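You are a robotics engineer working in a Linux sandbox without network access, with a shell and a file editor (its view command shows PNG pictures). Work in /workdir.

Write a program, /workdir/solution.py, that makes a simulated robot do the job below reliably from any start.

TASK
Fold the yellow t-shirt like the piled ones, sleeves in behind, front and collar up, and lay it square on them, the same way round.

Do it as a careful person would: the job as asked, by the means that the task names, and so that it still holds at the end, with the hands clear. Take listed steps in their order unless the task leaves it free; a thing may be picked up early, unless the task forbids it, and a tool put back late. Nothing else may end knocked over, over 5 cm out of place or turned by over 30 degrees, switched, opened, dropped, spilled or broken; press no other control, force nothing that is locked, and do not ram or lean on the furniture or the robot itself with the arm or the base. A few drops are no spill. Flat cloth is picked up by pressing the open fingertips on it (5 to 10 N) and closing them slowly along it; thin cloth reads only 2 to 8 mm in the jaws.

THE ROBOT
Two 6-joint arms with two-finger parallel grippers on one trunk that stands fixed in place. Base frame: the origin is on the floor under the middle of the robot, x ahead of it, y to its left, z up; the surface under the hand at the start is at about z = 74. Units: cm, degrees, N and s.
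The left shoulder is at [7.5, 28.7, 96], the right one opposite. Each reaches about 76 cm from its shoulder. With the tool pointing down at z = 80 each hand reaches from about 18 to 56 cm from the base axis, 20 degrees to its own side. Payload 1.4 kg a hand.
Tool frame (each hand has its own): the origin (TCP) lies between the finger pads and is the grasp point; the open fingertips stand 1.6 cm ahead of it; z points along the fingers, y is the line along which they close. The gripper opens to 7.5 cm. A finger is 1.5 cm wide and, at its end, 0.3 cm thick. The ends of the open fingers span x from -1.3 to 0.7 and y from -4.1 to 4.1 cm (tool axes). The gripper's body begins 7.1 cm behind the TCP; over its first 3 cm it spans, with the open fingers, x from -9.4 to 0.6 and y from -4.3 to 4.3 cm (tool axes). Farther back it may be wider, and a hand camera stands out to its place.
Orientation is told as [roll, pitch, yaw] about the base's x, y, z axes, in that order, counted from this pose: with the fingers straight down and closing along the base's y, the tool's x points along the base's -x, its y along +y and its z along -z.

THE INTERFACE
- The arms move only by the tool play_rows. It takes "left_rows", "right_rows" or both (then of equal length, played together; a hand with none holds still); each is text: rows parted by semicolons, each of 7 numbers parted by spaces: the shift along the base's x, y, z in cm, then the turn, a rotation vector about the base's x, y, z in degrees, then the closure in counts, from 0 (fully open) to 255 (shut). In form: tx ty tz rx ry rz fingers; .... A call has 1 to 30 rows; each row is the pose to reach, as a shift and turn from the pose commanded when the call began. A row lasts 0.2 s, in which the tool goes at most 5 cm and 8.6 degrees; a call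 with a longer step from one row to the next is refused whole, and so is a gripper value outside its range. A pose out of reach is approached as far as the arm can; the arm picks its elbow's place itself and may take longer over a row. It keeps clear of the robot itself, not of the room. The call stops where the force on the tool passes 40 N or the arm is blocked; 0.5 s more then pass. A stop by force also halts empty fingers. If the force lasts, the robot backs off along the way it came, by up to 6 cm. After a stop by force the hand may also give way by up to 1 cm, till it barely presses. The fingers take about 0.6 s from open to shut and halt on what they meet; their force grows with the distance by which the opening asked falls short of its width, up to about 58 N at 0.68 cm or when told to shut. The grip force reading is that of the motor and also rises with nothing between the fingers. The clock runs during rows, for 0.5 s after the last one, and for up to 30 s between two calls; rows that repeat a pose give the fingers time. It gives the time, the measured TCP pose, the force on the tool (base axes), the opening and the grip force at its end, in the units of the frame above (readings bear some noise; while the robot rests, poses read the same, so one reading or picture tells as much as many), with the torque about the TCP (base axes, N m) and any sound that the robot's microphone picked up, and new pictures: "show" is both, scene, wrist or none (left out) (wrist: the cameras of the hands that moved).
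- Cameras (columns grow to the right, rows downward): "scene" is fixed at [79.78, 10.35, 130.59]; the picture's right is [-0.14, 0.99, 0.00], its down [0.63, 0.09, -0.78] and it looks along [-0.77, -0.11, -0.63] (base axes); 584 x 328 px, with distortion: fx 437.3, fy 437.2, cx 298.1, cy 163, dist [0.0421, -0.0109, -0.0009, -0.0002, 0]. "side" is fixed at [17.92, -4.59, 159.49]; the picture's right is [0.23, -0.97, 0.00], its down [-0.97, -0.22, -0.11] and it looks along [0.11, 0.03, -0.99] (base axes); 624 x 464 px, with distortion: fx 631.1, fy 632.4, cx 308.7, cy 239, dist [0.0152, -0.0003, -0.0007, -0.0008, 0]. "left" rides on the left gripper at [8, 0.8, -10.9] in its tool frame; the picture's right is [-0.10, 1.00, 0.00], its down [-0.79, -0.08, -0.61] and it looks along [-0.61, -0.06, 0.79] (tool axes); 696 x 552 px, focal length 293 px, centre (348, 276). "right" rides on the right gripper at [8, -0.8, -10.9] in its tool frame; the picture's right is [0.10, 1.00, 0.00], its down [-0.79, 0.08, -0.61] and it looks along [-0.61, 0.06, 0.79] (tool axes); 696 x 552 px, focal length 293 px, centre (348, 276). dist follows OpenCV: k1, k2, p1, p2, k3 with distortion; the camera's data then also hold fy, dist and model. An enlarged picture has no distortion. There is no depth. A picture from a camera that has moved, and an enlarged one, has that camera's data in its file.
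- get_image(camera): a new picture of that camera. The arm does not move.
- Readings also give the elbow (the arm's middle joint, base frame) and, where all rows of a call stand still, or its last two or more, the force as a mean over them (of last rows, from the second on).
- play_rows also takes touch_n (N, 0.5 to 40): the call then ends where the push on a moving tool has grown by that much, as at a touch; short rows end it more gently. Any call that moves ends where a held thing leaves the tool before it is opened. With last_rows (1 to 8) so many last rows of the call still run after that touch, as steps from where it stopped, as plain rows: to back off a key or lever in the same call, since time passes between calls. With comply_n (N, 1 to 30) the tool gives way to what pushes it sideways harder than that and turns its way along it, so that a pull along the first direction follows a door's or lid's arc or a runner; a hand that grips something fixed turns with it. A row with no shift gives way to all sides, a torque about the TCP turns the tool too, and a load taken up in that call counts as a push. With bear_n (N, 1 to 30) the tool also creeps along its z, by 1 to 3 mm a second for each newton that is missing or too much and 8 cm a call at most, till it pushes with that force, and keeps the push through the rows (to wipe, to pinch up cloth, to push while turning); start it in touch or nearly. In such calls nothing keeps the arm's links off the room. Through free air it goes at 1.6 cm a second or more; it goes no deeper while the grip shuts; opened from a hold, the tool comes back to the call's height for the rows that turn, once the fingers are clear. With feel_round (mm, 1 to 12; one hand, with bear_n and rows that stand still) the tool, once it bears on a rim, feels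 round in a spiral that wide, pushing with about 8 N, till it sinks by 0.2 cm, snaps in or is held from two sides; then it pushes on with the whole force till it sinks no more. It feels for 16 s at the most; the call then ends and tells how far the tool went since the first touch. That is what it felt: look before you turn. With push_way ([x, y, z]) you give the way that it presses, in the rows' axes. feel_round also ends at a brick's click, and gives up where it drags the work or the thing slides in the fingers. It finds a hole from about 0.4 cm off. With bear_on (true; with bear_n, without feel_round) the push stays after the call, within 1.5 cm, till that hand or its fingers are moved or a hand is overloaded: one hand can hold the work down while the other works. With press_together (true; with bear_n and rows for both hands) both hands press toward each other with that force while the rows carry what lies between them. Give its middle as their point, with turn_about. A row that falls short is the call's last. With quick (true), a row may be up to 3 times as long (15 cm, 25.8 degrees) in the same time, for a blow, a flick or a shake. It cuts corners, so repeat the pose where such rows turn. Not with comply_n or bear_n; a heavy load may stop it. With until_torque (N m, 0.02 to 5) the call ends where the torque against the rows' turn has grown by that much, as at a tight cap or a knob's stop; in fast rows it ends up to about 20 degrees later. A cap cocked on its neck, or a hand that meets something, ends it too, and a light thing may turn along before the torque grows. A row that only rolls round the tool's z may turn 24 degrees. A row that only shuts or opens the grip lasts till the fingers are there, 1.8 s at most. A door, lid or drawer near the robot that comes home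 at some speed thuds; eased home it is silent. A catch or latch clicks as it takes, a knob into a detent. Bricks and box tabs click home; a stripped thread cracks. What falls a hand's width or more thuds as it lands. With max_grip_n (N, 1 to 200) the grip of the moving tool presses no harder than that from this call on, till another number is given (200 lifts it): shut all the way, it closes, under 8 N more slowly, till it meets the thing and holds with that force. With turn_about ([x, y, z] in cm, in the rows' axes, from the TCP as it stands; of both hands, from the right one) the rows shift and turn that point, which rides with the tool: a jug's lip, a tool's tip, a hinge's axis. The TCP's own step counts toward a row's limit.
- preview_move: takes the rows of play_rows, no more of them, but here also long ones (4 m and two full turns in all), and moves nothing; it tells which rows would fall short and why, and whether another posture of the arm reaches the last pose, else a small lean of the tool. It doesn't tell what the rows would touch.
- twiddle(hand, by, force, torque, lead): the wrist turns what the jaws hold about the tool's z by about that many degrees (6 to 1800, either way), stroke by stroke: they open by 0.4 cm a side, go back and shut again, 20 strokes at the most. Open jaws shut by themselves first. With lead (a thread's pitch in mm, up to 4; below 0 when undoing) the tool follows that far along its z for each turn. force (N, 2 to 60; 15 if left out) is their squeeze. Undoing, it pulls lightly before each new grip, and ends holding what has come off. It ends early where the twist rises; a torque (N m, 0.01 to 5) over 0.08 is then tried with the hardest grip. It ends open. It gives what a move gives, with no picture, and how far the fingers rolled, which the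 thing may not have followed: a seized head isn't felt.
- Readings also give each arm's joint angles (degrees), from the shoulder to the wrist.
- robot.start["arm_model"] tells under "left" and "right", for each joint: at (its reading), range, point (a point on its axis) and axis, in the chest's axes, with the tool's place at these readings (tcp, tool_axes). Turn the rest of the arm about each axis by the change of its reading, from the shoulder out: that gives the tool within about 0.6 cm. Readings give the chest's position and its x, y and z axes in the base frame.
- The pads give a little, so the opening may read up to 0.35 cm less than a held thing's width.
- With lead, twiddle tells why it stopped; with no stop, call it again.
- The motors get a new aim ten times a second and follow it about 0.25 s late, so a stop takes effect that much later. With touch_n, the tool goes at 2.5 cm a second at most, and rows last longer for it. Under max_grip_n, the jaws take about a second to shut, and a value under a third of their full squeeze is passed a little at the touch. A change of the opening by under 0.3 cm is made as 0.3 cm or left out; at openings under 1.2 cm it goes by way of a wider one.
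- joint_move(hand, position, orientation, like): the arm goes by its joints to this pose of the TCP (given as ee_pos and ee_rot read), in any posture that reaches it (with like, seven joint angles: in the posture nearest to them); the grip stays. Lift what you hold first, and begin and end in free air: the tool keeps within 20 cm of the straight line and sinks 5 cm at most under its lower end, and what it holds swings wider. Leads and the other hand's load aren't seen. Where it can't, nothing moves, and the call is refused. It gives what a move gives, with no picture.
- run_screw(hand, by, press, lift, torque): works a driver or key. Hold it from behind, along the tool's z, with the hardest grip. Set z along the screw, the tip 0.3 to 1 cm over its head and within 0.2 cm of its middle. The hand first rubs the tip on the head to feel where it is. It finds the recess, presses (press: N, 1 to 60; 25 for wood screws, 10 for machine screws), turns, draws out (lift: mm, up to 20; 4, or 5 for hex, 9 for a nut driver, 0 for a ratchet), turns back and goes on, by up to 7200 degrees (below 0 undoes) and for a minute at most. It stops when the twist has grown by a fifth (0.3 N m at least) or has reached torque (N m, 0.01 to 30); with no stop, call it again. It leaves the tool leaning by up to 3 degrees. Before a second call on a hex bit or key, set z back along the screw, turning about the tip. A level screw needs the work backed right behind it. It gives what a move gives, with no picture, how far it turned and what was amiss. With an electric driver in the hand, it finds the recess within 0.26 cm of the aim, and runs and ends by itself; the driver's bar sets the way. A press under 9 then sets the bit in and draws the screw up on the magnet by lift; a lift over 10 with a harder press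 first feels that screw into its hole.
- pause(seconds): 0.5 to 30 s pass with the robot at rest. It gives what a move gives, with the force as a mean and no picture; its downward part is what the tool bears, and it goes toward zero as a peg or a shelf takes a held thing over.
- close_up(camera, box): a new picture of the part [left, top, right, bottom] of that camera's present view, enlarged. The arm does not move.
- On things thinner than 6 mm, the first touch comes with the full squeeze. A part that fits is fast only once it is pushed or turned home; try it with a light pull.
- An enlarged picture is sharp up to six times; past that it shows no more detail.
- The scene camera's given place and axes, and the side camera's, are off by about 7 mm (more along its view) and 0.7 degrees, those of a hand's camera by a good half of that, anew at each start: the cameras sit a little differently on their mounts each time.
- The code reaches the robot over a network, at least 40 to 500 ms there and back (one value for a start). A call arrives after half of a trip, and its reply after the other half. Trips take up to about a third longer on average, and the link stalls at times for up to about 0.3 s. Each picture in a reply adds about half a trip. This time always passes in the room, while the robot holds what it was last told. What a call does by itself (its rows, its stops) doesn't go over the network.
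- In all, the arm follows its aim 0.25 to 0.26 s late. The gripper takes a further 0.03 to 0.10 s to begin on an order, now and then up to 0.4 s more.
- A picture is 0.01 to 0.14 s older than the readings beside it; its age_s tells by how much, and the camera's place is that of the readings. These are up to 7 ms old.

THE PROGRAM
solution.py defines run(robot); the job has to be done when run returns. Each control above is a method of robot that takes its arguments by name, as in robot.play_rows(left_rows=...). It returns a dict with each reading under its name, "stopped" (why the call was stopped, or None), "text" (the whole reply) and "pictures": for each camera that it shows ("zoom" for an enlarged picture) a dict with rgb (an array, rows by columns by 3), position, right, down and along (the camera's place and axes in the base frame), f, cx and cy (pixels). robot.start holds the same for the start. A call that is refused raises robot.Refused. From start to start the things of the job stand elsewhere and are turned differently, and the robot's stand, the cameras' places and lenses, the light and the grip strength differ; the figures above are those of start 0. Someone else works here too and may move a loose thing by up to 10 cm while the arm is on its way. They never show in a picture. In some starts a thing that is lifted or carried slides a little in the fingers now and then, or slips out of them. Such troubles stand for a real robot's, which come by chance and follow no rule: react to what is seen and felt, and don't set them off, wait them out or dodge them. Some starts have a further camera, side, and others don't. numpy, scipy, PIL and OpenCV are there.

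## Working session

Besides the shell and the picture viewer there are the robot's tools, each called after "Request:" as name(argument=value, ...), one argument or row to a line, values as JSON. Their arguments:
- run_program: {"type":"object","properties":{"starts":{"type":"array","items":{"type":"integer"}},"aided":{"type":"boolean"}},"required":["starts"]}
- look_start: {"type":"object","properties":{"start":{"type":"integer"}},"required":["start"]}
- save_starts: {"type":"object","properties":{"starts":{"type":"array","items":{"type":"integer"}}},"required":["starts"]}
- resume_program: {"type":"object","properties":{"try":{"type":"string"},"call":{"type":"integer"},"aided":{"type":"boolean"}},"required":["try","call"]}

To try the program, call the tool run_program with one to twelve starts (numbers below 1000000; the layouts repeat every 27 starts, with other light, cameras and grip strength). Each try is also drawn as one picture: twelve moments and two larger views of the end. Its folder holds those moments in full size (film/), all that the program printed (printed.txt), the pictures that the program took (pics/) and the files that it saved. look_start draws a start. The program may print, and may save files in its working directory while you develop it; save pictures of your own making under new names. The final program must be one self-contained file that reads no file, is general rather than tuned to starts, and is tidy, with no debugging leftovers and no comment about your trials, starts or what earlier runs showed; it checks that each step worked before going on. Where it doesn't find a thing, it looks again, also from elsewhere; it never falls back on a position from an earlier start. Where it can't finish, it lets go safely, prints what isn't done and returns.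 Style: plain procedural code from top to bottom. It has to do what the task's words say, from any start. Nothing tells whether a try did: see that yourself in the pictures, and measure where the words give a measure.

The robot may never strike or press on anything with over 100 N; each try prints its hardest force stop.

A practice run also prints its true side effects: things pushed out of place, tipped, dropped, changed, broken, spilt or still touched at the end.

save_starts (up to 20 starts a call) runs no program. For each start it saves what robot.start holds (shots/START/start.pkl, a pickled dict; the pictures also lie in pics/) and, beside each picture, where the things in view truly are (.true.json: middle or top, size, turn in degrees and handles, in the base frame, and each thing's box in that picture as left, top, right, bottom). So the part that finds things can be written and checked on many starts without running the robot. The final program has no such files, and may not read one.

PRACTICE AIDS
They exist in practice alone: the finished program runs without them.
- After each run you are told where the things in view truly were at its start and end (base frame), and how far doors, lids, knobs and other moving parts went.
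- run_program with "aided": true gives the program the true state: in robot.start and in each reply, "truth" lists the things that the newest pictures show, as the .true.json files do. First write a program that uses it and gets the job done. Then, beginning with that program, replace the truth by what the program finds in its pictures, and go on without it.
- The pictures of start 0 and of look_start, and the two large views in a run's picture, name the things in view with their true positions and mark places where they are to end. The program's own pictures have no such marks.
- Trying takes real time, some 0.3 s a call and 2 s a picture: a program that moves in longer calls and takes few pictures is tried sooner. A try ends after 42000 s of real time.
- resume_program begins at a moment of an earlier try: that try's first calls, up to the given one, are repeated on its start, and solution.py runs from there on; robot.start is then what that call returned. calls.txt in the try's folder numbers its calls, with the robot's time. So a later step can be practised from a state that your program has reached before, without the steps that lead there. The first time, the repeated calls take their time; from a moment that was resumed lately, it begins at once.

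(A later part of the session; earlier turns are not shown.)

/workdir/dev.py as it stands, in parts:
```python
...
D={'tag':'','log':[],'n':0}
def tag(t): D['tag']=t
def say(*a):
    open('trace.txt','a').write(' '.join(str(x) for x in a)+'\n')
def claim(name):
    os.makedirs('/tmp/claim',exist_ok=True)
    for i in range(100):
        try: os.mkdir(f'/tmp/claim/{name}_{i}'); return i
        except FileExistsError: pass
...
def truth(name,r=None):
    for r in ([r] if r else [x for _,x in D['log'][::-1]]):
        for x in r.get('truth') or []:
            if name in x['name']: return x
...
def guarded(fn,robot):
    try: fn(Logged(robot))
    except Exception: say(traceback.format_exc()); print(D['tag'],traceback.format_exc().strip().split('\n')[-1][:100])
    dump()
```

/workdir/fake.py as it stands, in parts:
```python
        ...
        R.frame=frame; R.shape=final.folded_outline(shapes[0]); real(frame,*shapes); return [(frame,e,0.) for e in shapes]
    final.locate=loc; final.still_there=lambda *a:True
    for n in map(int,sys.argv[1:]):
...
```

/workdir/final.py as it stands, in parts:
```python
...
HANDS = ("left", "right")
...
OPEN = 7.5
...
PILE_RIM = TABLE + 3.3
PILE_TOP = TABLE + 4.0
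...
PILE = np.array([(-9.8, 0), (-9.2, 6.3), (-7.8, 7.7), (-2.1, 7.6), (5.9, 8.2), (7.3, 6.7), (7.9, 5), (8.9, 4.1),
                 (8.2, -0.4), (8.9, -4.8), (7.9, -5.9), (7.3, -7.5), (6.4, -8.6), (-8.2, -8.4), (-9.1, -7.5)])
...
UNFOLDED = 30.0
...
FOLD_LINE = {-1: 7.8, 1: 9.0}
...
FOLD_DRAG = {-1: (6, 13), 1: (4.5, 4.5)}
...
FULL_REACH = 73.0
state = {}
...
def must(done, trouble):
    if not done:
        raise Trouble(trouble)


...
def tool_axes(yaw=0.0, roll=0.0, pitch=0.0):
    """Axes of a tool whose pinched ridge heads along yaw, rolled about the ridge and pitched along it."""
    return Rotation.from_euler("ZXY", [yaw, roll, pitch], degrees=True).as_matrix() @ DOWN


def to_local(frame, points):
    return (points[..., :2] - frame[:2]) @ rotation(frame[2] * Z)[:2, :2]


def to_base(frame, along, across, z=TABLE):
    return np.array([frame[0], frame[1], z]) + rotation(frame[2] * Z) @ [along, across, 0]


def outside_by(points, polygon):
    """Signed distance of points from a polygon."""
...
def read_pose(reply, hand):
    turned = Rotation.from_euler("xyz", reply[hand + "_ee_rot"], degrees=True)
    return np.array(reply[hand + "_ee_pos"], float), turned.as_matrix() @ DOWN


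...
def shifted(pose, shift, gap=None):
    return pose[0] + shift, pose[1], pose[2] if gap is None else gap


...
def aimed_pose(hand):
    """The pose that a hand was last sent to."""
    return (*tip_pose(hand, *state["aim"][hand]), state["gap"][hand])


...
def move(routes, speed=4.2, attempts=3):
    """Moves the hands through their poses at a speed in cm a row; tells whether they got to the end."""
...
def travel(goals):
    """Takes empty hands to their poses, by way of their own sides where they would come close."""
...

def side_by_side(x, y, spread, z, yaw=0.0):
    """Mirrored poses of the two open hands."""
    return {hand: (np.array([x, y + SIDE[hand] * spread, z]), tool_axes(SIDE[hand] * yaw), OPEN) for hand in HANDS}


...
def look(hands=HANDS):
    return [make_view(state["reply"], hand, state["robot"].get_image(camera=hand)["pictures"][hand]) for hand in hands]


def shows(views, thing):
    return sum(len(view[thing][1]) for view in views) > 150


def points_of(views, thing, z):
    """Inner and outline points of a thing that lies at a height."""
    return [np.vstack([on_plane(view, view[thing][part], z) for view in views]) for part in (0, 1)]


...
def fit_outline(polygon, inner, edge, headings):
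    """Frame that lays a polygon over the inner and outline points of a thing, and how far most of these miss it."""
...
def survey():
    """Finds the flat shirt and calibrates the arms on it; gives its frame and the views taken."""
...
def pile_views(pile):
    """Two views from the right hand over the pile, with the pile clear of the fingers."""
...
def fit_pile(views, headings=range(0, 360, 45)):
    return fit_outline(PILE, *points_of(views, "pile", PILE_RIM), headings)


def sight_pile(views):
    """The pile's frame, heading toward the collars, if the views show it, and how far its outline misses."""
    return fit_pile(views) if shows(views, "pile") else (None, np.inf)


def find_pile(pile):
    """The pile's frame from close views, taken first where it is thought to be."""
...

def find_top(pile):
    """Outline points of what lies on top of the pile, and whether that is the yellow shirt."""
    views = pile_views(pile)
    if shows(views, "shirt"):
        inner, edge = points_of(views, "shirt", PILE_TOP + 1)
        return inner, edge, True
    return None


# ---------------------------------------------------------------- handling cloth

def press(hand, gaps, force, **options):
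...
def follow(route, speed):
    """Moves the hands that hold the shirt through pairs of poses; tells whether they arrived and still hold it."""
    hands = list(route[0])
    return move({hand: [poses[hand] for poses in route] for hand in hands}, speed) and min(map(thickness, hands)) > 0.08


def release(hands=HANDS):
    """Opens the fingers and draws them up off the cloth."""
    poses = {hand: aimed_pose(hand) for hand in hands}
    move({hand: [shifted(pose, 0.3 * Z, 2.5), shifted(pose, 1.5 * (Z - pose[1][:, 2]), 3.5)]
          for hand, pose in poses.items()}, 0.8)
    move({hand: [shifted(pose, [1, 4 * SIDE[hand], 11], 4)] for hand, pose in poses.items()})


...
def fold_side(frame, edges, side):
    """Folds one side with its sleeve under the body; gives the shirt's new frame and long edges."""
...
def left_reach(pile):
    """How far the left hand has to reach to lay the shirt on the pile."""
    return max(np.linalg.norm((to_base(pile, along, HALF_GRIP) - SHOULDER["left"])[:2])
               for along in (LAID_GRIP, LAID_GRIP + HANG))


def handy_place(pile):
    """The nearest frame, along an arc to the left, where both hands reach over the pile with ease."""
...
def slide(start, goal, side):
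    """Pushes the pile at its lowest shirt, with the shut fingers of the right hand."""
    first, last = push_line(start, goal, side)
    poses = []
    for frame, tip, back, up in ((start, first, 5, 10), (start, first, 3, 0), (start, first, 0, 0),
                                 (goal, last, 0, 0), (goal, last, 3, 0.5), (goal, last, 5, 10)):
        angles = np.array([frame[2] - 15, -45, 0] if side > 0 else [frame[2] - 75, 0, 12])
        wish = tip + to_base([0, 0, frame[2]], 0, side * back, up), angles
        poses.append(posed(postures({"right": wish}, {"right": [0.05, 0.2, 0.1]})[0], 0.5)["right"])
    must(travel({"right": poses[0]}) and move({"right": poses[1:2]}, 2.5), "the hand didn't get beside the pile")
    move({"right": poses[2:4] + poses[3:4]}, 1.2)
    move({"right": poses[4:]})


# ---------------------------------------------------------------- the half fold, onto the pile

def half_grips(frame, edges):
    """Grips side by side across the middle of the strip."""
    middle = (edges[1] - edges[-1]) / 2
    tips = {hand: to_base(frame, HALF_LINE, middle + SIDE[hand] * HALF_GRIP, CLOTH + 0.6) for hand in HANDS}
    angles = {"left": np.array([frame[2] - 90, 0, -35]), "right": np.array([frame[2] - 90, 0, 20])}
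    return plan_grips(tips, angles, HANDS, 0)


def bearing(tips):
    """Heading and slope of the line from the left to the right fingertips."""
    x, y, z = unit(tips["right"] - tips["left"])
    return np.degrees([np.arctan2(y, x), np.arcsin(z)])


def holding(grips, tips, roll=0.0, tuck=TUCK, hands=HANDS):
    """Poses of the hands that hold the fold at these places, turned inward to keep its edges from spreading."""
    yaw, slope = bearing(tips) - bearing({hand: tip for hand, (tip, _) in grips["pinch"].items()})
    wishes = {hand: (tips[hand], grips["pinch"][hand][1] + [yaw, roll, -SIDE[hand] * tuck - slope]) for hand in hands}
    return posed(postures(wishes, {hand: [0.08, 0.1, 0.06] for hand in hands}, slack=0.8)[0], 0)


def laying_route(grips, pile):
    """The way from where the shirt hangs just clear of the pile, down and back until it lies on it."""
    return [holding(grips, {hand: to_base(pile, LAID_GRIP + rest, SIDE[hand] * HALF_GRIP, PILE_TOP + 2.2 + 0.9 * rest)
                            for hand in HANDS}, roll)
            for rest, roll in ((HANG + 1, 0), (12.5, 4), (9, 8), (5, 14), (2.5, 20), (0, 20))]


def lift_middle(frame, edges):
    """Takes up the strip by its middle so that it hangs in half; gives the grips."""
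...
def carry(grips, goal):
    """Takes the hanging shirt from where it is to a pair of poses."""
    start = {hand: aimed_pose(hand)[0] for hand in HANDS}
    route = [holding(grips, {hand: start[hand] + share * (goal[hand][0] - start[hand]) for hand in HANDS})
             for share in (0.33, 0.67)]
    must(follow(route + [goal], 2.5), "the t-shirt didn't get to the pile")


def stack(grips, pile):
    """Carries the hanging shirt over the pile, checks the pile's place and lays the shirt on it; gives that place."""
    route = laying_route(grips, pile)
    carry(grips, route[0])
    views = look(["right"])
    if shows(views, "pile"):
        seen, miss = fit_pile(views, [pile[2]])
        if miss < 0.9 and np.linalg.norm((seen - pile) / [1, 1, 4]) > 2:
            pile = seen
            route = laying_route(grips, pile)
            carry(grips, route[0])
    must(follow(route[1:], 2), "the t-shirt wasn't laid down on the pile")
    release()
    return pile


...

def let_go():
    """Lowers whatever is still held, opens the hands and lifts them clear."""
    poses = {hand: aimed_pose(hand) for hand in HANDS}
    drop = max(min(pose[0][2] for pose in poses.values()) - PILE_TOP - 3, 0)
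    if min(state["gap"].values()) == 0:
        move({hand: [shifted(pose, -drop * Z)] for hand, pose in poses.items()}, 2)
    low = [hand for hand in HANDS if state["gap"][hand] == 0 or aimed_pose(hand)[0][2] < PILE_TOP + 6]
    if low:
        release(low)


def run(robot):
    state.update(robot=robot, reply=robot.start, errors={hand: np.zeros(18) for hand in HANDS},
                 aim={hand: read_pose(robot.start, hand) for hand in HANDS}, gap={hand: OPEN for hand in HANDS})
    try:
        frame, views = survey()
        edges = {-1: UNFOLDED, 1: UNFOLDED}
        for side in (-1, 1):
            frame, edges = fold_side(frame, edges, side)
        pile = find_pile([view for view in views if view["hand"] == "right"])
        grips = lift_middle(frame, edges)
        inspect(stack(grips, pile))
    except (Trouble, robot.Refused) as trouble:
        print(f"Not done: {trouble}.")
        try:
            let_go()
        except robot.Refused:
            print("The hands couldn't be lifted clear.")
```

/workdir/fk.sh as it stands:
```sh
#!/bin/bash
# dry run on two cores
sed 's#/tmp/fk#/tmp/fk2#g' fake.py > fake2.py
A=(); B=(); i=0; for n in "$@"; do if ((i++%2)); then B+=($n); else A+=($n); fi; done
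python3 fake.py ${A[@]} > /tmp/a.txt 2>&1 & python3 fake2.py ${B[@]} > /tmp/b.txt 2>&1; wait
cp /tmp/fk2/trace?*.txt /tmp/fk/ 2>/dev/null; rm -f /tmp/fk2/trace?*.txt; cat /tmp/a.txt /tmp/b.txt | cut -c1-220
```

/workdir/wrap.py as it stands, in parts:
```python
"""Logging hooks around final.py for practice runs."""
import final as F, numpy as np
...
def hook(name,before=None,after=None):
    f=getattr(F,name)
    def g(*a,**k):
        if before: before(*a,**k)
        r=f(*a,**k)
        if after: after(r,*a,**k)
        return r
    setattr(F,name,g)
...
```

```bash
cd /workdir && python3 - <<'E'
s=open('final.py').read()
def rep(a,b,n=1):
    global s
    assert s.count(a)==n,(a,s.count(a)); s=s.replace(a,b)
a=s.index("def find_top(pile):"); b=s.index("# ---------------------------------------------------------------- handling cloth")
s=s[:a]+'''def find_top(pile):
    """The frame, near a given one, of whichever shirt lies uppermost on the pile."""
    views = pile_views(pile)
    tops = [points_of(views, thing, z) for thing, z in (("shirt", PILE_TOP + 1), ("pile", PILE_RIM))
            if shows(views, thing)]
    must(tops, "the pile was lost from view and may be out of its place")
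    inner, edge = max(tops, key=lambda top: (outside_by(to_local(pile, top[0]), PILE) < 0).sum())
    return fit_outline(PILE, inner, edge, [pile[2]])[0]


'''+s[b:]
rep('''    move({"right": poses[4:]})

''','''    move({"right": poses[4:]})


def bring_near(pile):
    """Slides the pile, if need be, until both hands reach over it."""
    state["pile"] = pile
    for _ in range(3):
        if left_reach(pile) > FULL_REACH:
            goal = handy_place(pile)
            slide(pile, goal, -1)
            state["pile"] = find_pile(goal)
            state["slid"] += state["pile"] - pile
            pile = state["pile"]
    must(left_reach(pile) <= FULL_REACH, "the pile wouldn't slide within reach, so the t-shirt is not on it")


def put_back():
    """Slides the pile back to where it stood."""
    pile, home = state["pile"], state["pile"] - state["slid"]
    for _ in range(3):
        if np.linalg.norm((pile - home) / [1, 1, 6]) < 2.5:
            return
        travel({"left": PARKED})
        slide(pile, home, 1 if to_local(home, pile)[1] > 0 else -1)
        pile = find_top(home)
    must(np.linalg.norm((pile - home) / [1, 1, 6]) < 4, "the pile isn't back in its place")

''')
a=s.index("def stack(grips, pile):"); b=s.index("def let_go():")
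s=s[:a]+'''def stack(grips):
    """Carries the hanging shirt over the pile, checks the pile's place and lays the shirt on it."""
    route = laying_route(grips, state["pile"])
    carry(grips, route[0])
    views = look(["right"])
    if shows(views, "pile"):
        seen, miss = fit_pile(views, [state["pile"][2]])
        if miss < 0.9 and np.linalg.norm((seen - state["pile"]) / [1, 1, 4]) > 2:
            state["pile"] = seen
            route = laying_route(grips, seen)
            carry(grips, route[0])
    must(follow(route[1:], 2), "the t-shirt wasn't laid down on the pile")
    release()


def inspect(pile):
    """Measures the folded shirt against the pile and says so if it doesn't lie square on it."""
    travel({"left": PARKED})
    views = pile_views(pile)
    must(shows(views, "shirt"), "the t-shirt is not on the pile")
    outline = to_local(pile, points_of(views, "shirt", PILE_TOP + 1)[1])
    low, high = np.percentile(outline, [1, 99], axis=0)
    off = abs(np.r_[low - PILE.min(0), high - PILE.max(0)]).max()
    print(f"The folded t-shirt measures {high[0] - low[0]:.1f} by {high[1] - low[1]:.1f} cm; "
          f"its edges are up to {off:.1f} cm off the pile's.")
    must(off <= 2.5, "the t-shirt doesn't lie square on the pile")


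'''+s[b:]
a=s.index("def run(robot):")
s=s[:a]+'''def fold_and_stack():
    frame, views = survey()
    edges = {-1: UNFOLDED, 1: UNFOLDED}
    for side in (-1, 1):
        frame, edges = fold_side(frame, edges, side)
    bring_near(find_pile(sight_pile([view for view in views if view["hand"] == "right"])[0]))
    stack(lift_middle(frame, edges))
    inspect(state["pile"])


def run(robot):
    state.update(robot=robot, reply=robot.start, errors={hand: np.zeros(18) for hand in HANDS},
                 aim={hand: read_pose(robot.start, hand) for hand in HANDS}, gap={hand: OPEN for hand in HANDS},
                 pile=np.zeros(3), slid=np.zeros(3))
    for step in (fold_and_stack, put_back):
        try:
            step()
        except (Trouble, robot.Refused) as trouble:
            print(f"Not done: {trouble}.")
            let_go()
'''
rep('''    if min(state["gap"].values()) == 0:
        move({hand: [shifted(pose, -drop * Z)] for hand, pose in poses.items()}, 2)
    low = [hand for hand in HANDS if state["gap"][hand] == 0 or aimed_pose(hand)[0][2] < PILE_TOP + 6]
    if low:
        release(low)
''','''    try:
        if min(state["gap"].values()) == 0:
            move({hand: [shifted(pose, -drop * Z)] for hand, pose in poses.items()}, 2)
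        low = [hand for hand in HANDS if state["gap"][hand] == 0 or aimed_pose(hand)[0][2] < PILE_TOP + 6]
        if low:
            release(low)
    except state["robot"].Refused:
        print("The hands couldn't be lifted clear.")
''')
rep('''def side_by_side(''','''def park_left():
    travel({"left": (np.array([34, 12, 97.0]), tool_axes(-60), OPEN)})


def side_by_side(''')
rep('travel({"left": PARKED})','park_left()',2)
open('final.py','w').write(s)
E
cat >> wrap.py <<'E'
def tp(): 
    return [np.r_[truth(c)['centre'],truth(c)['yaw']+90] for c in('blue','red') if truth(c)]
hook('slide',lambda a,b,s:(tag('slide%d'%s),say('slide',a,b,s,'true',*tp())))
hook('find_top',lambda *a:tag('end'),lambda r,*a:say('top',r,'true',*tp()))
hook('inspect',None,lambda *a:say('Y',{k:v for k,v in (truth('yellow') or {}).items() if k not in('box','name')}))
E
cat > solution.py <<'E'
import sys; sys.path.insert(0,'/workdir')
from wrap import *
def pat(pile,iron):
    tag('pat')
    if iron:
        A=F.tool_axes(pile[2]-90,0,46); spots=[(-4,5.5,F.PILE_TOP+1.2,7.5)]
    else:
        A=F.tool_axes(pile[2]-90,0,35); spots=[(-5.5,v,F.PILE_TOP+1,2.5) for v in(5.5,1,-3.5)]
    for u,v,z,g in spots:
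        p=F.to_base(pile,u,v,z)
        F.move({'right':[(p+7*F.Z,A,g)]}); F.move({'right':[(p,A,g)]},1.5); F.move({'right':[(p+7*F.Z,A,g)]})
    tag('patted'); F.pile_views(pile); say('Y2',{k:v for k,v in (truth('yellow') or {}).items() if k not in('box','name')})
def main(robot):
    k=claim('j'); d=(3,4.5,6)[k%3]; f=(8.7,9.3)[k//3%2]; iron=k//6%2
    say('variant',k,d,f,iron); print(k,d,f,iron,end=' ')
    F.FOLD_DRAG[1]=(d,d); F.FOLD_LINE[1]=f
    F.run(robot)
    if D['tag'] in('after3','end'):
        B=truth('blue'); pat(np.r_[B['centre'][:2],B['yaw']+90],iron)
def run(robot): guarded(main,robot)
E
python3 - <<'E'
s=open('/workdir/fake.py').read()
if 'def sl(' not in s:
    s=s.replace("    final.locate=loc;","    rs=final.slide\n    def sl(a,b,side): rs(a,b,side); R.pile=b.copy()\n    final.slide=sl; final.inspect=lambda p:(final.park_left(),final.pile_views(p))\n    final.locate=loc;")
open('/workdir/fake.py','w').write(s)
E
time ./fk.sh 15 21 25 26 14 11 7 8 3 12 6 10
```

```text
15 3 9.3 0 15 room 3 time 151 {}
25 4.5 8.7 0 25 room 3 time 153 {}
14 6 8.7 0 14 room 3 time 154 {'slide1:arm': 2.4}
7 4.5 8.7 1 7 room 3 time 142 {}
3 3 9.3 0 3 room 3 time 148 {}
6 3 8.7 1 6 room 3 time 141 {}
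21 3 9.3 1 21 room 3 time 147 {'slide1:arm': 2.1}
26 6 8.7 0 26 room 3 time 151 {}
11 6 9.3 1 11 room 3 time 143 {}
8 6 8.7 1 8 room 3 time 140 {}
12 3 8.7 0 12 room 3 time 149 {}
10 4.5 9.3 1 10 room 3 time 144 {}
real	0m56.585s
user	1m42.611s
sys	0m0.666s
```

```bash
cd /workdir && sed -i 's/np.array(\[34, 12, 97.0\])/np.array([34, 18, 97.0])/' final.py && ./fk.sh 21 14 25 13 && rm -rf /tmp/claim/j_*
```

```text
21 3 9.3 1 21 room 3 time 147 {}
25 4.5 8.7 0 25 room 3 time 153 {}
14 6 8.7 0 14 room 3 time 154 {}
13 4.5 8.7 0 13 room 3 time 100 {}
```

Request:
run_program(
  starts=[15,21,25,26,14,11,7,8,3,12,6,10],
  aided=true,
)

```text
start 15: the program ran to its end; ended at 219 s after 110 calls; force stops 2, the hardest at 40 N; side effects: none; picture: runs/016_start15/film.png
truly, at the start (base frame, cm): yellow t-shirt middle [41.5, -5.9, 74.2], its own corners (two of the hem, then the upper outer ends) [[20.9, 9.1, 74.2], [21.0, -21.0, 74.2], [51.6, -28.9, 74.3], [51.5, 17.1, 74.3]], the middle of its top edge [59.5, -5.8, 74.2], 100% lying open; folded blue t-shirt middle [42.1, -49.3, 77.0], turned -68.0 degrees; folded red t-shirt middle [42.3, -48.3, 75.0], turned -71.0 degrees; washing basket middle [51.8, 34.8, 77.5], turned -90.0 degrees
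truly, at the end (base frame, cm): yellow t-shirt middle [41.8, -51.7, 79.4], its own corners (two of the hem, then the upper outer ends) [[46.2, -47.7, 78.4], [48.5, -52.4, 78.4], [46.4, -46.6, 78.2], [47.8, -54.1, 80.6]], the middle of its top edge [51.7, -48.0, 76.9], 29% lying open; folded blue t-shirt middle [41.4, -50.7, 77.0], turned -67.0 degrees; folded red t-shirt middle [41.4, -48.7, 75.0], turned -71.0 degrees; washing basket middle [51.8, 34.8, 77.5], turned -90.0 degrees
7 4.5 8.7 1 The folded t-shirt measures 20.3 by 17.8 cm; its edges are up to 1.7 cm off the pile's.

start 21: the program ran to its end; ended at 210 s after 115 calls; force stops 1, the hardest at 40 N; side effects: none; picture: runs/016_start21/film.png
truly, at the start (base frame, cm): yellow t-shirt middle [42.0, -1.2, 74.2], its own corners (two of the hem, then the upper outer ends) [[18.6, 9.0, 74.2], [25.3, -20.4, 74.2], [56.9, -21.4, 74.3], [46.7, 23.5, 74.3]], the middle of its top edge [59.5, 2.8, 74.2], 100% lying open; folded blue t-shirt middle [40.1, -42.6, 77.0], turned -118.0 degrees; folded red t-shirt middle [40.3, -42.3, 75.0], turned -121.0 degrees; washing basket middle [51.8, 39.8, 77.5], turned -90.0 degrees
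truly, at the end (base frame, cm): yellow t-shirt middle [39.7, -42.8, 79.6], its own corners (two of the hem, then the upper outer ends) [[48.9, -44.7, 78.6], [43.7, -48.1, 78.3], [44.2, -44.0, 80.6], [44.2, -48.3, 79.9]], the middle of its top edge [46.6, -49.4, 78.2], 28% lying open; folded blue t-shirt middle [40.3, -42.6, 77.0], turned -126.0 degrees; folded red t-shirt middle [40.1, -42.4, 75.0], turned -128.0 degrees; washing basket middle [51.8, 39.8, 77.5], turned -90.0 degrees
4 4.5 9.3 0 The folded t-shirt measures 19.3 by 18.8 cm; its edges are up to 1.2 cm off the pile's.

start 25: the program ran to its end; ended at 207 s after 118 calls; force stops 1, the hardest at 40 N; side effects: none; picture: runs/016_start25/film.png
truly, at the start (base frame, cm): yellow t-shirt middle [42.8, 1.7, 74.2], its own corners (two of the hem, then the upper outer ends) [[22.8, 17.4, 74.2], [21.8, -12.7, 74.2], [52.1, -21.6, 74.3], [53.6, 24.4, 74.3]], the middle of its top edge [60.8, 1.1, 74.2], 100% lying open; folded blue t-shirt middle [44.1, -41.9, 77.0], turned -95.0 degrees; folded red t-shirt middle [44.6, -41.4, 75.0], turned -98.0 degrees
truly, at the end (base frame, cm): yellow t-shirt middle [42.4, -43.6, 79.6], its own corners (two of the hem, then the upper outer ends) [[49.9, -39.0, 78.4], [46.1, -47.2, 78.8], [49.9, -47.9, 80.4], [45.2, -43.8, 80.4]], the middle of its top edge [52.9, -41.3, 78.1], 28% lying open; folded blue t-shirt middle [43.0, -43.6, 77.0], turned -89.0 degrees; folded red t-shirt middle [43.5, -42.8, 75.0], turned -90.0 degrees; washing basket middle [51.8, 44.8, 77.5], turned -90.0 degrees
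2 6 8.7 0 The folded t-shirt measures 19.9 by 18.5 cm; its edges are up to 1.7 cm off the pile's.

start 26: the program ran to its end; ended at 205 s after 115 calls; force stops 1, the hardest at 40 N; side effects: none; picture: runs/016_start26/film.png
truly, at the start (base frame, cm): yellow t-shirt middle [40.7, -3.0, 74.2], its own corners (two of the hem, then the upper outer ends) [[19.6, 11.3, 74.2], [20.8, -18.8, 74.2], [51.6, -25.6, 74.3], [49.9, 20.4, 74.3]], the middle of its top edge [58.7, -2.3, 74.2], 100% lying open; washing basket middle [46.8, 39.8, 77.5], turned -90.0 degrees; folded blue t-shirt middle [38.7, -46.8, 77.0], turned -80.0 degrees; folded red t-shirt middle [39.1, -45.9, 75.0], turned -82.0 degrees
truly, at the end (base frame, cm): yellow t-shirt middle [38.4, -47.5, 79.3], its own corners (two of the hem, then the upper outer ends) [[45.1, -43.4, 78.4], [44.3, -49.8, 78.8], [43.5, -45.6, 78.8], [45.5, -49.2, 78.8]], the middle of its top edge [48.5, -47.0, 76.9], 30% lying open; folded blue t-shirt middle [38.0, -47.1, 77.0], turned -84.0 degrees; folded red t-shirt middle [38.5, -46.5, 75.0], turned -86.0 degrees; washing basket middle [46.8, 39.8, 77.5], turned -90.0 degrees
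5 6 9.3 0 The folded t-shirt measures 19.4 by 19.4 cm; its edges are up to 1.7 cm off the pile's.

start 14: the program ran to its end; ended at 189 s after 100 calls; force stops 0; side effects: none; picture: runs/016_start14/film.png
truly, at the start (base frame, cm): yellow t-shirt middle [40.9, 3.6, 74.2], its own corners (two of the hem, then the upper outer ends) [[17.3, 13.1, 74.2], [24.8, -16.0, 74.2], [56.4, -16.1, 74.3], [44.9, 28.4, 74.3]], the middle of its top edge [58.3, 8.1, 74.2], 100% lying open; folded blue t-shirt middle [36.4, -40.0, 77.0], turned -117.0 degrees; folded red t-shirt middle [36.7, -39.8, 75.0], turned -120.0 degrees; washing basket middle [46.8, 44.8, 77.5], turned -90.0 degrees
truly, at the end (base frame, cm): yellow t-shirt middle [38.1, -40.3, 78.3], its own corners (two of the hem, then the upper outer ends) [[47.0, -38.2, 78.5], [44.5, -45.1, 76.7], [42.8, -43.2, 78.6], [41.2, -46.3, 77.8]], the middle of its top edge [47.9, -44.1, 78.4], 26% lying open; folded blue t-shirt middle [42.3, -34.4, 77.0], turned -107.0 degrees; folded red t-shirt middle [42.3, -34.7, 75.0], turned -111.0 degrees; washing basket middle [46.8, 44.8, 77.5], turned -90.0 degrees
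11 6 9.3 1 The folded t-shirt measures 20.3 by 18.6 cm; its edges are up to 1.2 cm off the pile's.

start 11: the program ran to its end; ended at 214 s after 115 calls; force stops 1, the hardest at 40 N; side effects: none; picture: runs/016_start11/film.png
truly, at the start (base frame, cm): yellow t-shirt middle [41.3, -1.8, 74.2], its own corners (two of the hem, then the upper outer ends) [[19.3, 11.0, 74.2], [22.5, -18.9, 74.2], [53.7, -23.6, 74.3], [48.9, 22.2, 74.3]], the middle of its top edge [59.2, 0.2, 74.2], 100% lying open; folded blue t-shirt middle [32.7, -44.8, 77.0], turned -96.0 degrees; folded red t-shirt middle [33.2, -44.4, 75.0], turned -98.0 degrees; washing basket middle [51.8, 39.8, 77.5], turned -90.0 degrees
truly, at the end (base frame, cm): yellow t-shirt middle [32.3, -44.8, 79.6], its own corners (two of the hem, then the upper outer ends) [[41.5, -42.2, 78.5], [38.7, -48.0, 78.4], [38.1, -42.0, 80.1], [36.5, -49.9, 80.2]], the middle of its top edge [41.3, -45.4, 78.2], 26% lying open; folded blue t-shirt middle [32.7, -44.7, 77.0], turned -99.0 degrees; folded red t-shirt middle [33.0, -44.5, 75.0], turned -101.0 degrees; washing basket middle [51.8, 39.8, 77.5], turned -90.0 degrees
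1 4.5 8.7 0 The folded t-shirt measures 19.3 by 17.4 cm; its edges are up to 0.7 cm off the pile's.

start 7: the program ran to its end; ended at 203 s after 115 calls; force stops 1, the hardest at 40 N; side effects: none; picture: runs/016_start7/film.png
truly, at the start (base frame, cm): yellow t-shirt middle [46.0, 0.3, 74.2], its own corners (two of the hem, then the upper outer ends) [[24.8, 14.4, 74.2], [26.2, -15.7, 74.2], [57.1, -22.2, 74.3], [55.0, 23.8, 74.3]], the middle of its top edge [64.0, 1.2, 74.2], 100% lying open; folded blue t-shirt middle [40.0, -42.8, 77.0], turned -81.0 degrees; folded red t-shirt middle [40.5, -41.8, 75.0], turned -83.0 degrees
truly, at the end (base frame, cm): yellow t-shirt middle [39.3, -43.0, 79.4], its own corners (two of the hem, then the upper outer ends) [[44.2, -41.1, 78.8], [47.5, -43.9, 78.7], [44.2, -42.7, 79.2], [44.1, -39.5, 78.9]], the middle of its top edge [49.6, -42.0, 78.9], 30% lying open; folded blue t-shirt middle [40.1, -42.8, 77.0], turned -81.0 degrees; folded red t-shirt middle [40.5, -42.2, 75.0], turned -83.0 degrees; washing basket middle [56.8, 39.8, 77.5], turned -90.0 degrees
10 4.5 9.3 1 The folded t-shirt measures 20.1 by 18.3 cm; its edges are up to 1.5 cm off the pile's.

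start 8: the program ran to its end; ended at 240 s after 124 calls; force stops 1, the hardest at 40 N; side effects: none; picture: runs/016_start8/film.png
truly, at the start (base frame, cm): yellow t-shirt middle [41.8, -1.7, 74.2], its own corners (two of the hem, then the upper outer ends) [[23.0, 15.4, 74.2], [19.8, -14.6, 74.2], [49.4, -25.7, 74.3], [54.2, 20.1, 74.3]], the middle of its top edge [59.7, -3.6, 74.2], 100% lying open; folded blue t-shirt middle [38.2, -43.9, 77.0], turned -56.0 degrees; folded red t-shirt middle [38.2, -43.5, 75.0], turned -59.0 degrees; washing basket middle [51.8, 39.8, 77.5], turned -90.0 degrees
truly, at the end (base frame, cm): yellow t-shirt middle [37.8, -43.8, 79.3], its own corners (two of the hem, then the upper outer ends) [[40.8, -38.0, 78.4], [45.4, -43.2, 78.3], [43.9, -39.9, 78.2], [43.7, -41.9, 79.8]], the middle of its top edge [46.2, -38.2, 77.5], 29% lying open; folded blue t-shirt middle [36.7, -42.9, 77.0], turned -54.0 degrees; folded red t-shirt middle [36.5, -42.7, 75.0], turned -60.0 degrees; washing basket middle [51.8, 39.8, 77.5], turned -90.0 degrees
0 3 8.7 0 The folded t-shirt measures 19.9 by 17.9 cm; its edges are up to 1.9 cm off the pile's.

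start 3: the program ran to its end; ended at 228 s after 109 calls; force stops 1, the hardest at 40 N; side effects: none; picture: runs/016_start3/film.png
truly, at the start (base frame, cm): yellow t-shirt middle [38.9, 0.1, 74.2], its own corners (two of the hem, then the upper outer ends) [[17.7, 14.1, 74.2], [19.2, -15.9, 74.2], [50.1, -22.3, 74.3], [47.8, 23.6, 74.3]], the middle of its top edge [56.9, 1.0, 74.2], 100% lying open; folded blue t-shirt middle [38.0, -43.0, 77.0], turned -62.0 degrees; folded red t-shirt middle [38.1, -42.2, 75.0], turned -65.0 degrees
truly, at the end (base frame, cm): yellow t-shirt middle [38.1, -44.0, 79.3], its own corners (two of the hem, then the upper outer ends) [[42.6, -39.2, 78.3], [44.4, -43.7, 78.5], [45.3, -39.0, 78.2], [45.0, -46.4, 80.0]], the middle of its top edge [46.7, -38.3, 76.6], 28% lying open; folded blue t-shirt middle [37.3, -43.1, 77.0], turned -61.0 degrees; folded red t-shirt middle [37.0, -42.8, 75.0], turned -61.0 degrees; washing basket middle [51.8, 39.8, 77.5], turned -90.0 degrees
6 3 8.7 1 The folded t-shirt measures 20.5 by 17.7 cm; its edges are up to 2.8 cm off the pile's.
Not done: the t-shirt doesn't lie square on the pile.

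start 12: the program ran to its end; ended at 202 s after 101 calls; force stops 0; side effects: none; picture: runs/016_start12/film.png
truly, at the start (base frame, cm): yellow t-shirt middle [45.2, 1.9, 74.2], its own corners (two of the hem, then the upper outer ends) [[24.9, 17.3, 74.2], [24.5, -12.8, 74.2], [54.9, -21.3, 74.3], [55.6, 24.7, 74.3]], the middle of its top edge [63.2, 1.6, 74.2], 100% lying open; folded blue t-shirt middle [43.2, -41.2, 77.0], turned -60.0 degrees; folded red t-shirt middle [43.2, -40.6, 75.0], turned -62.0 degrees
truly, at the end (base frame, cm): yellow t-shirt middle [47.1, -0.8, 74.9], its own corners (two of the hem, then the upper outer ends) [[28.8, 4.5, 74.2], [27.4, 0.3, 74.2], [56.9, 2.6, 74.6], [57.2, -4.3, 74.4]], the middle of its top edge [63.4, -0.5, 74.2], 46% lying open; folded blue t-shirt middle [43.4, -40.7, 77.0], turned -58.0 degrees; folded red t-shirt middle [43.7, -40.7, 75.0], turned -60.0 degrees; washing basket middle [56.8, 44.8, 77.5], turned -90.0 degrees
3 3 9.3 0 Not done: the t-shirt couldn't be pinched, so it is not folded and not on the pile.

start 6: the program ran to its end; ended at 222 s after 98 calls; force stops 0; side effects: none; picture: runs/016_start6/film.png
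truly, at the start (base frame, cm): yellow t-shirt middle [38.2, 2.5, 74.2], its own corners (two of the hem, then the upper outer ends) [[18.4, 18.5, 74.2], [17.0, -11.6, 74.2], [47.1, -21.0, 74.3], [49.4, 25.0, 74.3]], the middle of its top edge [56.2, 1.6, 74.2], 100% lying open; folded blue t-shirt middle [39.5, -39.1, 77.0], turned -89.0 degrees; folded red t-shirt middle [40.2, -38.6, 75.0], turned -92.0 degrees; washing basket middle [51.8, 44.8, 77.5], turned -90.0 degrees
truly, at the end (base frame, cm): yellow t-shirt middle [39.4, -38.8, 79.5], its own corners (two of the hem, then the upper outer ends) [[44.8, -35.4, 78.9], [47.0, -40.2, 78.7], [45.1, -36.2, 79.2], [45.8, -41.9, 80.3]], the middle of its top edge [49.5, -40.8, 78.2], 28% lying open; folded blue t-shirt middle [39.9, -38.6, 77.0], turned -91.0 degrees; folded red t-shirt middle [40.4, -38.4, 75.0], turned -94.0 degrees; washing basket middle [51.8, 44.8, 77.5], turned -90.0 degrees
9 3 9.3 1 The folded t-shirt measures 20.0 by 17.9 cm; its edges are up to 1.3 cm off the pile's.

start 10: the program ran to its end; ended at 40 s after 28 calls; force stops 0; side effects: none; picture: runs/016_start10/film.png
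truly, at the start (base frame, cm): yellow t-shirt middle [53.3, 0.3, 74.2], its own corners (two of the hem, then the upper outer ends) [[32.7, 15.2, 74.2], [32.9, -14.9, 74.2], [63.5, -22.6, 74.3], [63.2, 23.4, 74.3]], the middle of its top edge [71.3, 0.4, 74.2], 100% lying open; folded blue t-shirt middle [36.1, -40.7, 77.0], turned -90.0 degrees; folded red t-shirt middle [36.6, -40.2, 75.0], turned -93.0 degrees
truly, at the end (base frame, cm): yellow t-shirt middle [55.3, -0.9, 74.3], its own corners (two of the hem, then the upper outer ends) [[34.9, 13.8, 74.2], [35.5, -16.3, 74.2], [67.2, -20.8, 74.2], [66.0, 21.3, 74.2]], the middle of its top edge [72.5, -2.1, 74.2], 99% lying open; folded blue t-shirt middle [36.1, -40.7, 77.0], turned -90.0 degrees; folded red t-shirt middle [36.6, -40.2, 75.0], turned -93.0 degrees
8 6 8.7 1 Not done: a hand didn't get down to the t-shirt.
```

```bash
cd /workdir && for s in 15 21 25 26 11 7 8 3; do echo "== $s"; grep -A2 "STOP=" runs/016_start$s/trace.txt | cut -c1-260; done; echo; grep -v "^    l\|^#.*\[\(survey\|hover\|pinch\|way\|open\|after[12]\)" runs/016_start14/trace.txt | grep -v "^    r" | cut -c1-250
```

```text
== 15
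#87 [slide1] play_rows n=16 t=172.1 real=3523 STOP=stopped in row 5 (right hand): the force on the tool passed its limit at 40 N (the readings are from after the stop); the commanded pose is now the me
    r tip=[ 31.22 -27.11  74.65] rot=[-42.5   0.1   8.2] F=[3.1, 4.9, 1.4] gap=0.58 g=0.2
#88 [slide1] pause n=0 t=173.4 real=3525
--
#89 [slide1] play_rows n=8 t=174.8 real=3528 STOP=stopped in row 3 (right hand): the force on the tool passed its limit at 40 N (the readings are from after the stop); the commanded pose is now the me
    r tip=[ 31.59 -28.19  74.7 ] rot=[-41.9  -0.2   6.9] F=[-1.5, -2.2, 2.0] gap=0.6 g=0.0
#90 [slide1] pause n=0 t=176.1 real=3531
== 21
#87 [slide1] play_rows n=19 t=157.4 real=3373 STOP=stopped in row 6 (right hand): the force on the tool passed its limit at 40 N (the readings are from after the stop); the commanded pose is now the me
    r tip=[ 43.13 -19.12  74.75] rot=[-43.   -4.9   2.3] F=[5.1, 3.0, 0.6] gap=0.45 g=0.0
#88 [slide1] pause n=0 t=158.5 real=3375
== 25
#90 [slide1] play_rows n=14 t=157.3 real=3147 STOP=stopped in row 6 (right hand): the force on the tool passed its limit at 40 N (the readings are from after the stop); the commanded pose is now the me
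    r tip=[ 42.15 -22.02  74.35] rot=[-43.8   3.2   4.4] F=[-3.8, -3.1, 1.0] gap=0.53 g=0.0
#91 [slide1] pause n=0 t=158.3 real=3154
== 26
#87 [slide1] play_rows n=13 t=155.4 real=3357 STOP=stopped in row 5 (right hand): the force on the tool passed its limit at 40 N (the readings are from after the stop); the commanded pose is now the me
    r tip=[ 32.24 -28.6   74.79] rot=[-44.7  -2.    7.3] F=[0.8, 0.9, 1.9] gap=0.39 g=0.0
#88 [slide1] pause n=0 t=156.5 real=3364
== 11
#87 [slide1] play_rows n=12 t=162.0 real=3508 STOP=stopped in row 5 (right hand): the force on the tool passed its limit at 40 N (the readings are from after the stop); the commanded pose is now the me
    r tip=[ 31.87 -26.2   74.85] rot=[-43.6   6.4   1. ] F=[-0.3, -1.1, 2.8] gap=0.63 g=0.1
#88 [slide1] pause n=0 t=163.2 real=3510
== 7
#93 [slide1] play_rows n=11 t=162.8 real=3090 STOP=stopped in row 5 (right hand): the force on the tool passed its limit at 40 N (the readings are from after the stop); the commanded pose is now the me
    r tip=[ 34.71 -26.13  74.72] rot=[-44.4   6.1  10.9] F=[-1.5, 0.2, 4.2] gap=0.4 g=0.1
#94 [slide1] pause n=0 t=163.9 real=3092
== 8
#87 [slide1] play_rows n=12 t=167.3 real=3436 STOP=stopped in row 6 (right hand): the force on the tool passed its limit at 40 N (the readings are from after the stop); the commanded pose is now the me
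    r tip=[ 27.28 -28.76  74.78] rot=[-45.    2.3  -1. ] F=[0.4, -1.3, 3.4] gap=0.42 g=0.1
#88 [slide1] pause n=0 t=168.6 real=3439
== 3
#87 [slide1] play_rows n=9 t=180.7 real=3524 STOP=stopped in row 5 (right hand): the force on the tool passed its limit at 40 N (the readings are from after the stop); the commanded pose is now the me
    r tip=[ 30.48 -30.09  74.65] rot=[-44.4   3.8  11.1] F=[-1.0, -1.1, 2.5] gap=0.61 g=0.1
#88 [slide1] pause n=0 t=182.0 real=3526

variant 11 6 9.3 1
frame [20.65 -1.16 14.07]
held right 0.31 51.9
held left 0.34 39.9
located [22.74 -8.01 11.53] [-7.0, 30.0] 0.54 other 6.8
held left 0.32 52.2
held right 0.32 52.2
located [22.99 -4.37 12.1 ] [-6.63, 10.62] 1.16 other 2.5
pilefit [ 36.03 -39.43 -26.27] 0.34
#49 [pile] play_rows n=21 t=83.5 real=1726
#51 [pile] play_rows n=13 t=87.2 real=1734
pilefit [ 36.12 -39.96 -27.34] 0.24
slide [ 36.12 -39.96 -27.34] [ 38.68 -30.29  -2.34] -1 true [ 36.4 -40.   77.  -27. ] [ 36.7 -39.8  75.  -30. ]
#53 [slide-1] play_rows n=18 t=92.7 real=1746
#54 [slide-1] play_rows n=6 t=94.6 real=1751
#55 [slide-1] play_rows n=14 t=98.3 real=1763
#56 [slide-1] play_rows n=5 t=99.9 real=1767
#57 [pile] play_rows n=8 t=102.3 real=1772
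#59 [pile] play_rows n=13 t=106.0 real=1782
pilefit [ 39.04 -29.67   2.71] 0.22
held left 0.62 48.2
held right 0.64 39.0
lay l [ 50.17 -24.53  96.94] [-86.   1. -74.] r [ 50.59 -33.52  96.94] [-104.    8.   50.]
lay l [ 44.11 -24.88  91.45] [-87.   4. -71.] r [ 44.54 -33.87  91.45] [-96.   8.  49.]
lay l [ 40.62 -25.07  88.3 ] [-87.   8. -71.] r [ 41.05 -34.06  88.3 ] [-91.  10.  52.]
lay l [ 36.63 -25.28  84.7 ] [-87.  14. -71.] r [ 37.06 -34.27  84.7 ] [-88.  14.  56.]
lay l [ 34.14 -25.4   82.45] [-87.  20. -71.] r [ 34.56 -34.39  82.45] [-87.  20.  57.]
lay l [ 31.64 -25.52  80.2 ] [-87.  20. -66.] r [ 32.06 -34.51  80.2 ] [-87.  20.  57.]
pilefit [ 39.14 -30.42   1.6 ] 0.15
#80 [after3] play_rows n=13 t=147.8 real=3351
#81 [after3] play_rows n=9 t=150.3 real=3357
#83 [after3] play_rows n=13 t=154.0 real=3367
Y {'centre': [38.4, -30.2, 79.7], 'corners': [[29.6, -23.9, 80.4], [31.5, -39.0, 79.9], [48.4, -38.2, 78.7], [46.5, -20.8, 79.0]], 'top_z': 81.8, 'own_corners': [[45.8, -24.3, 78.9], [45.4, -31.8, 78.7], [43.6, -30.8, 79.3], [43.7, -34.3, 80.6]], 'li
#85 [after3] play_rows n=2 t=155.5 real=3372
slide [ 39.04 -29.67   2.71] [ 36.12 -39.96 -27.34] 1 true [ 39.4 -29.9  77.    3. ] [ 40.  -29.6  75.    0. ]
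#86 [slide1] play_rows n=8 t=158.0 real=3378
#87 [slide1] play_rows n=6 t=159.9 real=3381
#88 [slide1] play_rows n=15 t=163.6 real=3487
#89 [slide1] play_rows n=5 t=165.5 real=3499
#90 [end] play_rows n=12 t=168.6 real=3505
#92 [end] play_rows n=13 t=172.3 real=3513
top [ 36.91 -40.03 -23.54] true [ 37.4 -39.9  77.  -26. ] [ 37.4 -40.1  75.  -29. ]
#94 [pat] play_rows n=21 t=177.6 real=3525
#95 [pat] play_rows n=7 t=180.2 real=3699
#96 [pat] play_rows n=4 t=181.7 real=3792
#97 [patted] play_rows n=11 t=184.6 real=3801
#99 [patted] play_rows n=13 t=188.3 real=3808
Y2 {'centre': [38.1, -40.3, 78.3], 'corners': [[28.3, -44.4, 75.5], [45.0, -50.3, 75.1], [49.5, -36.1, 79.3], [32.7, -30.4, 79.4]], 'top_z': 81.5, 'own_corners': [[47.0, -38.2, 78.5], [44.5, -45.1, 76.7], [42.8, -43.2, 78.6], [41.2, -46.3, 77.8]], 'l
```

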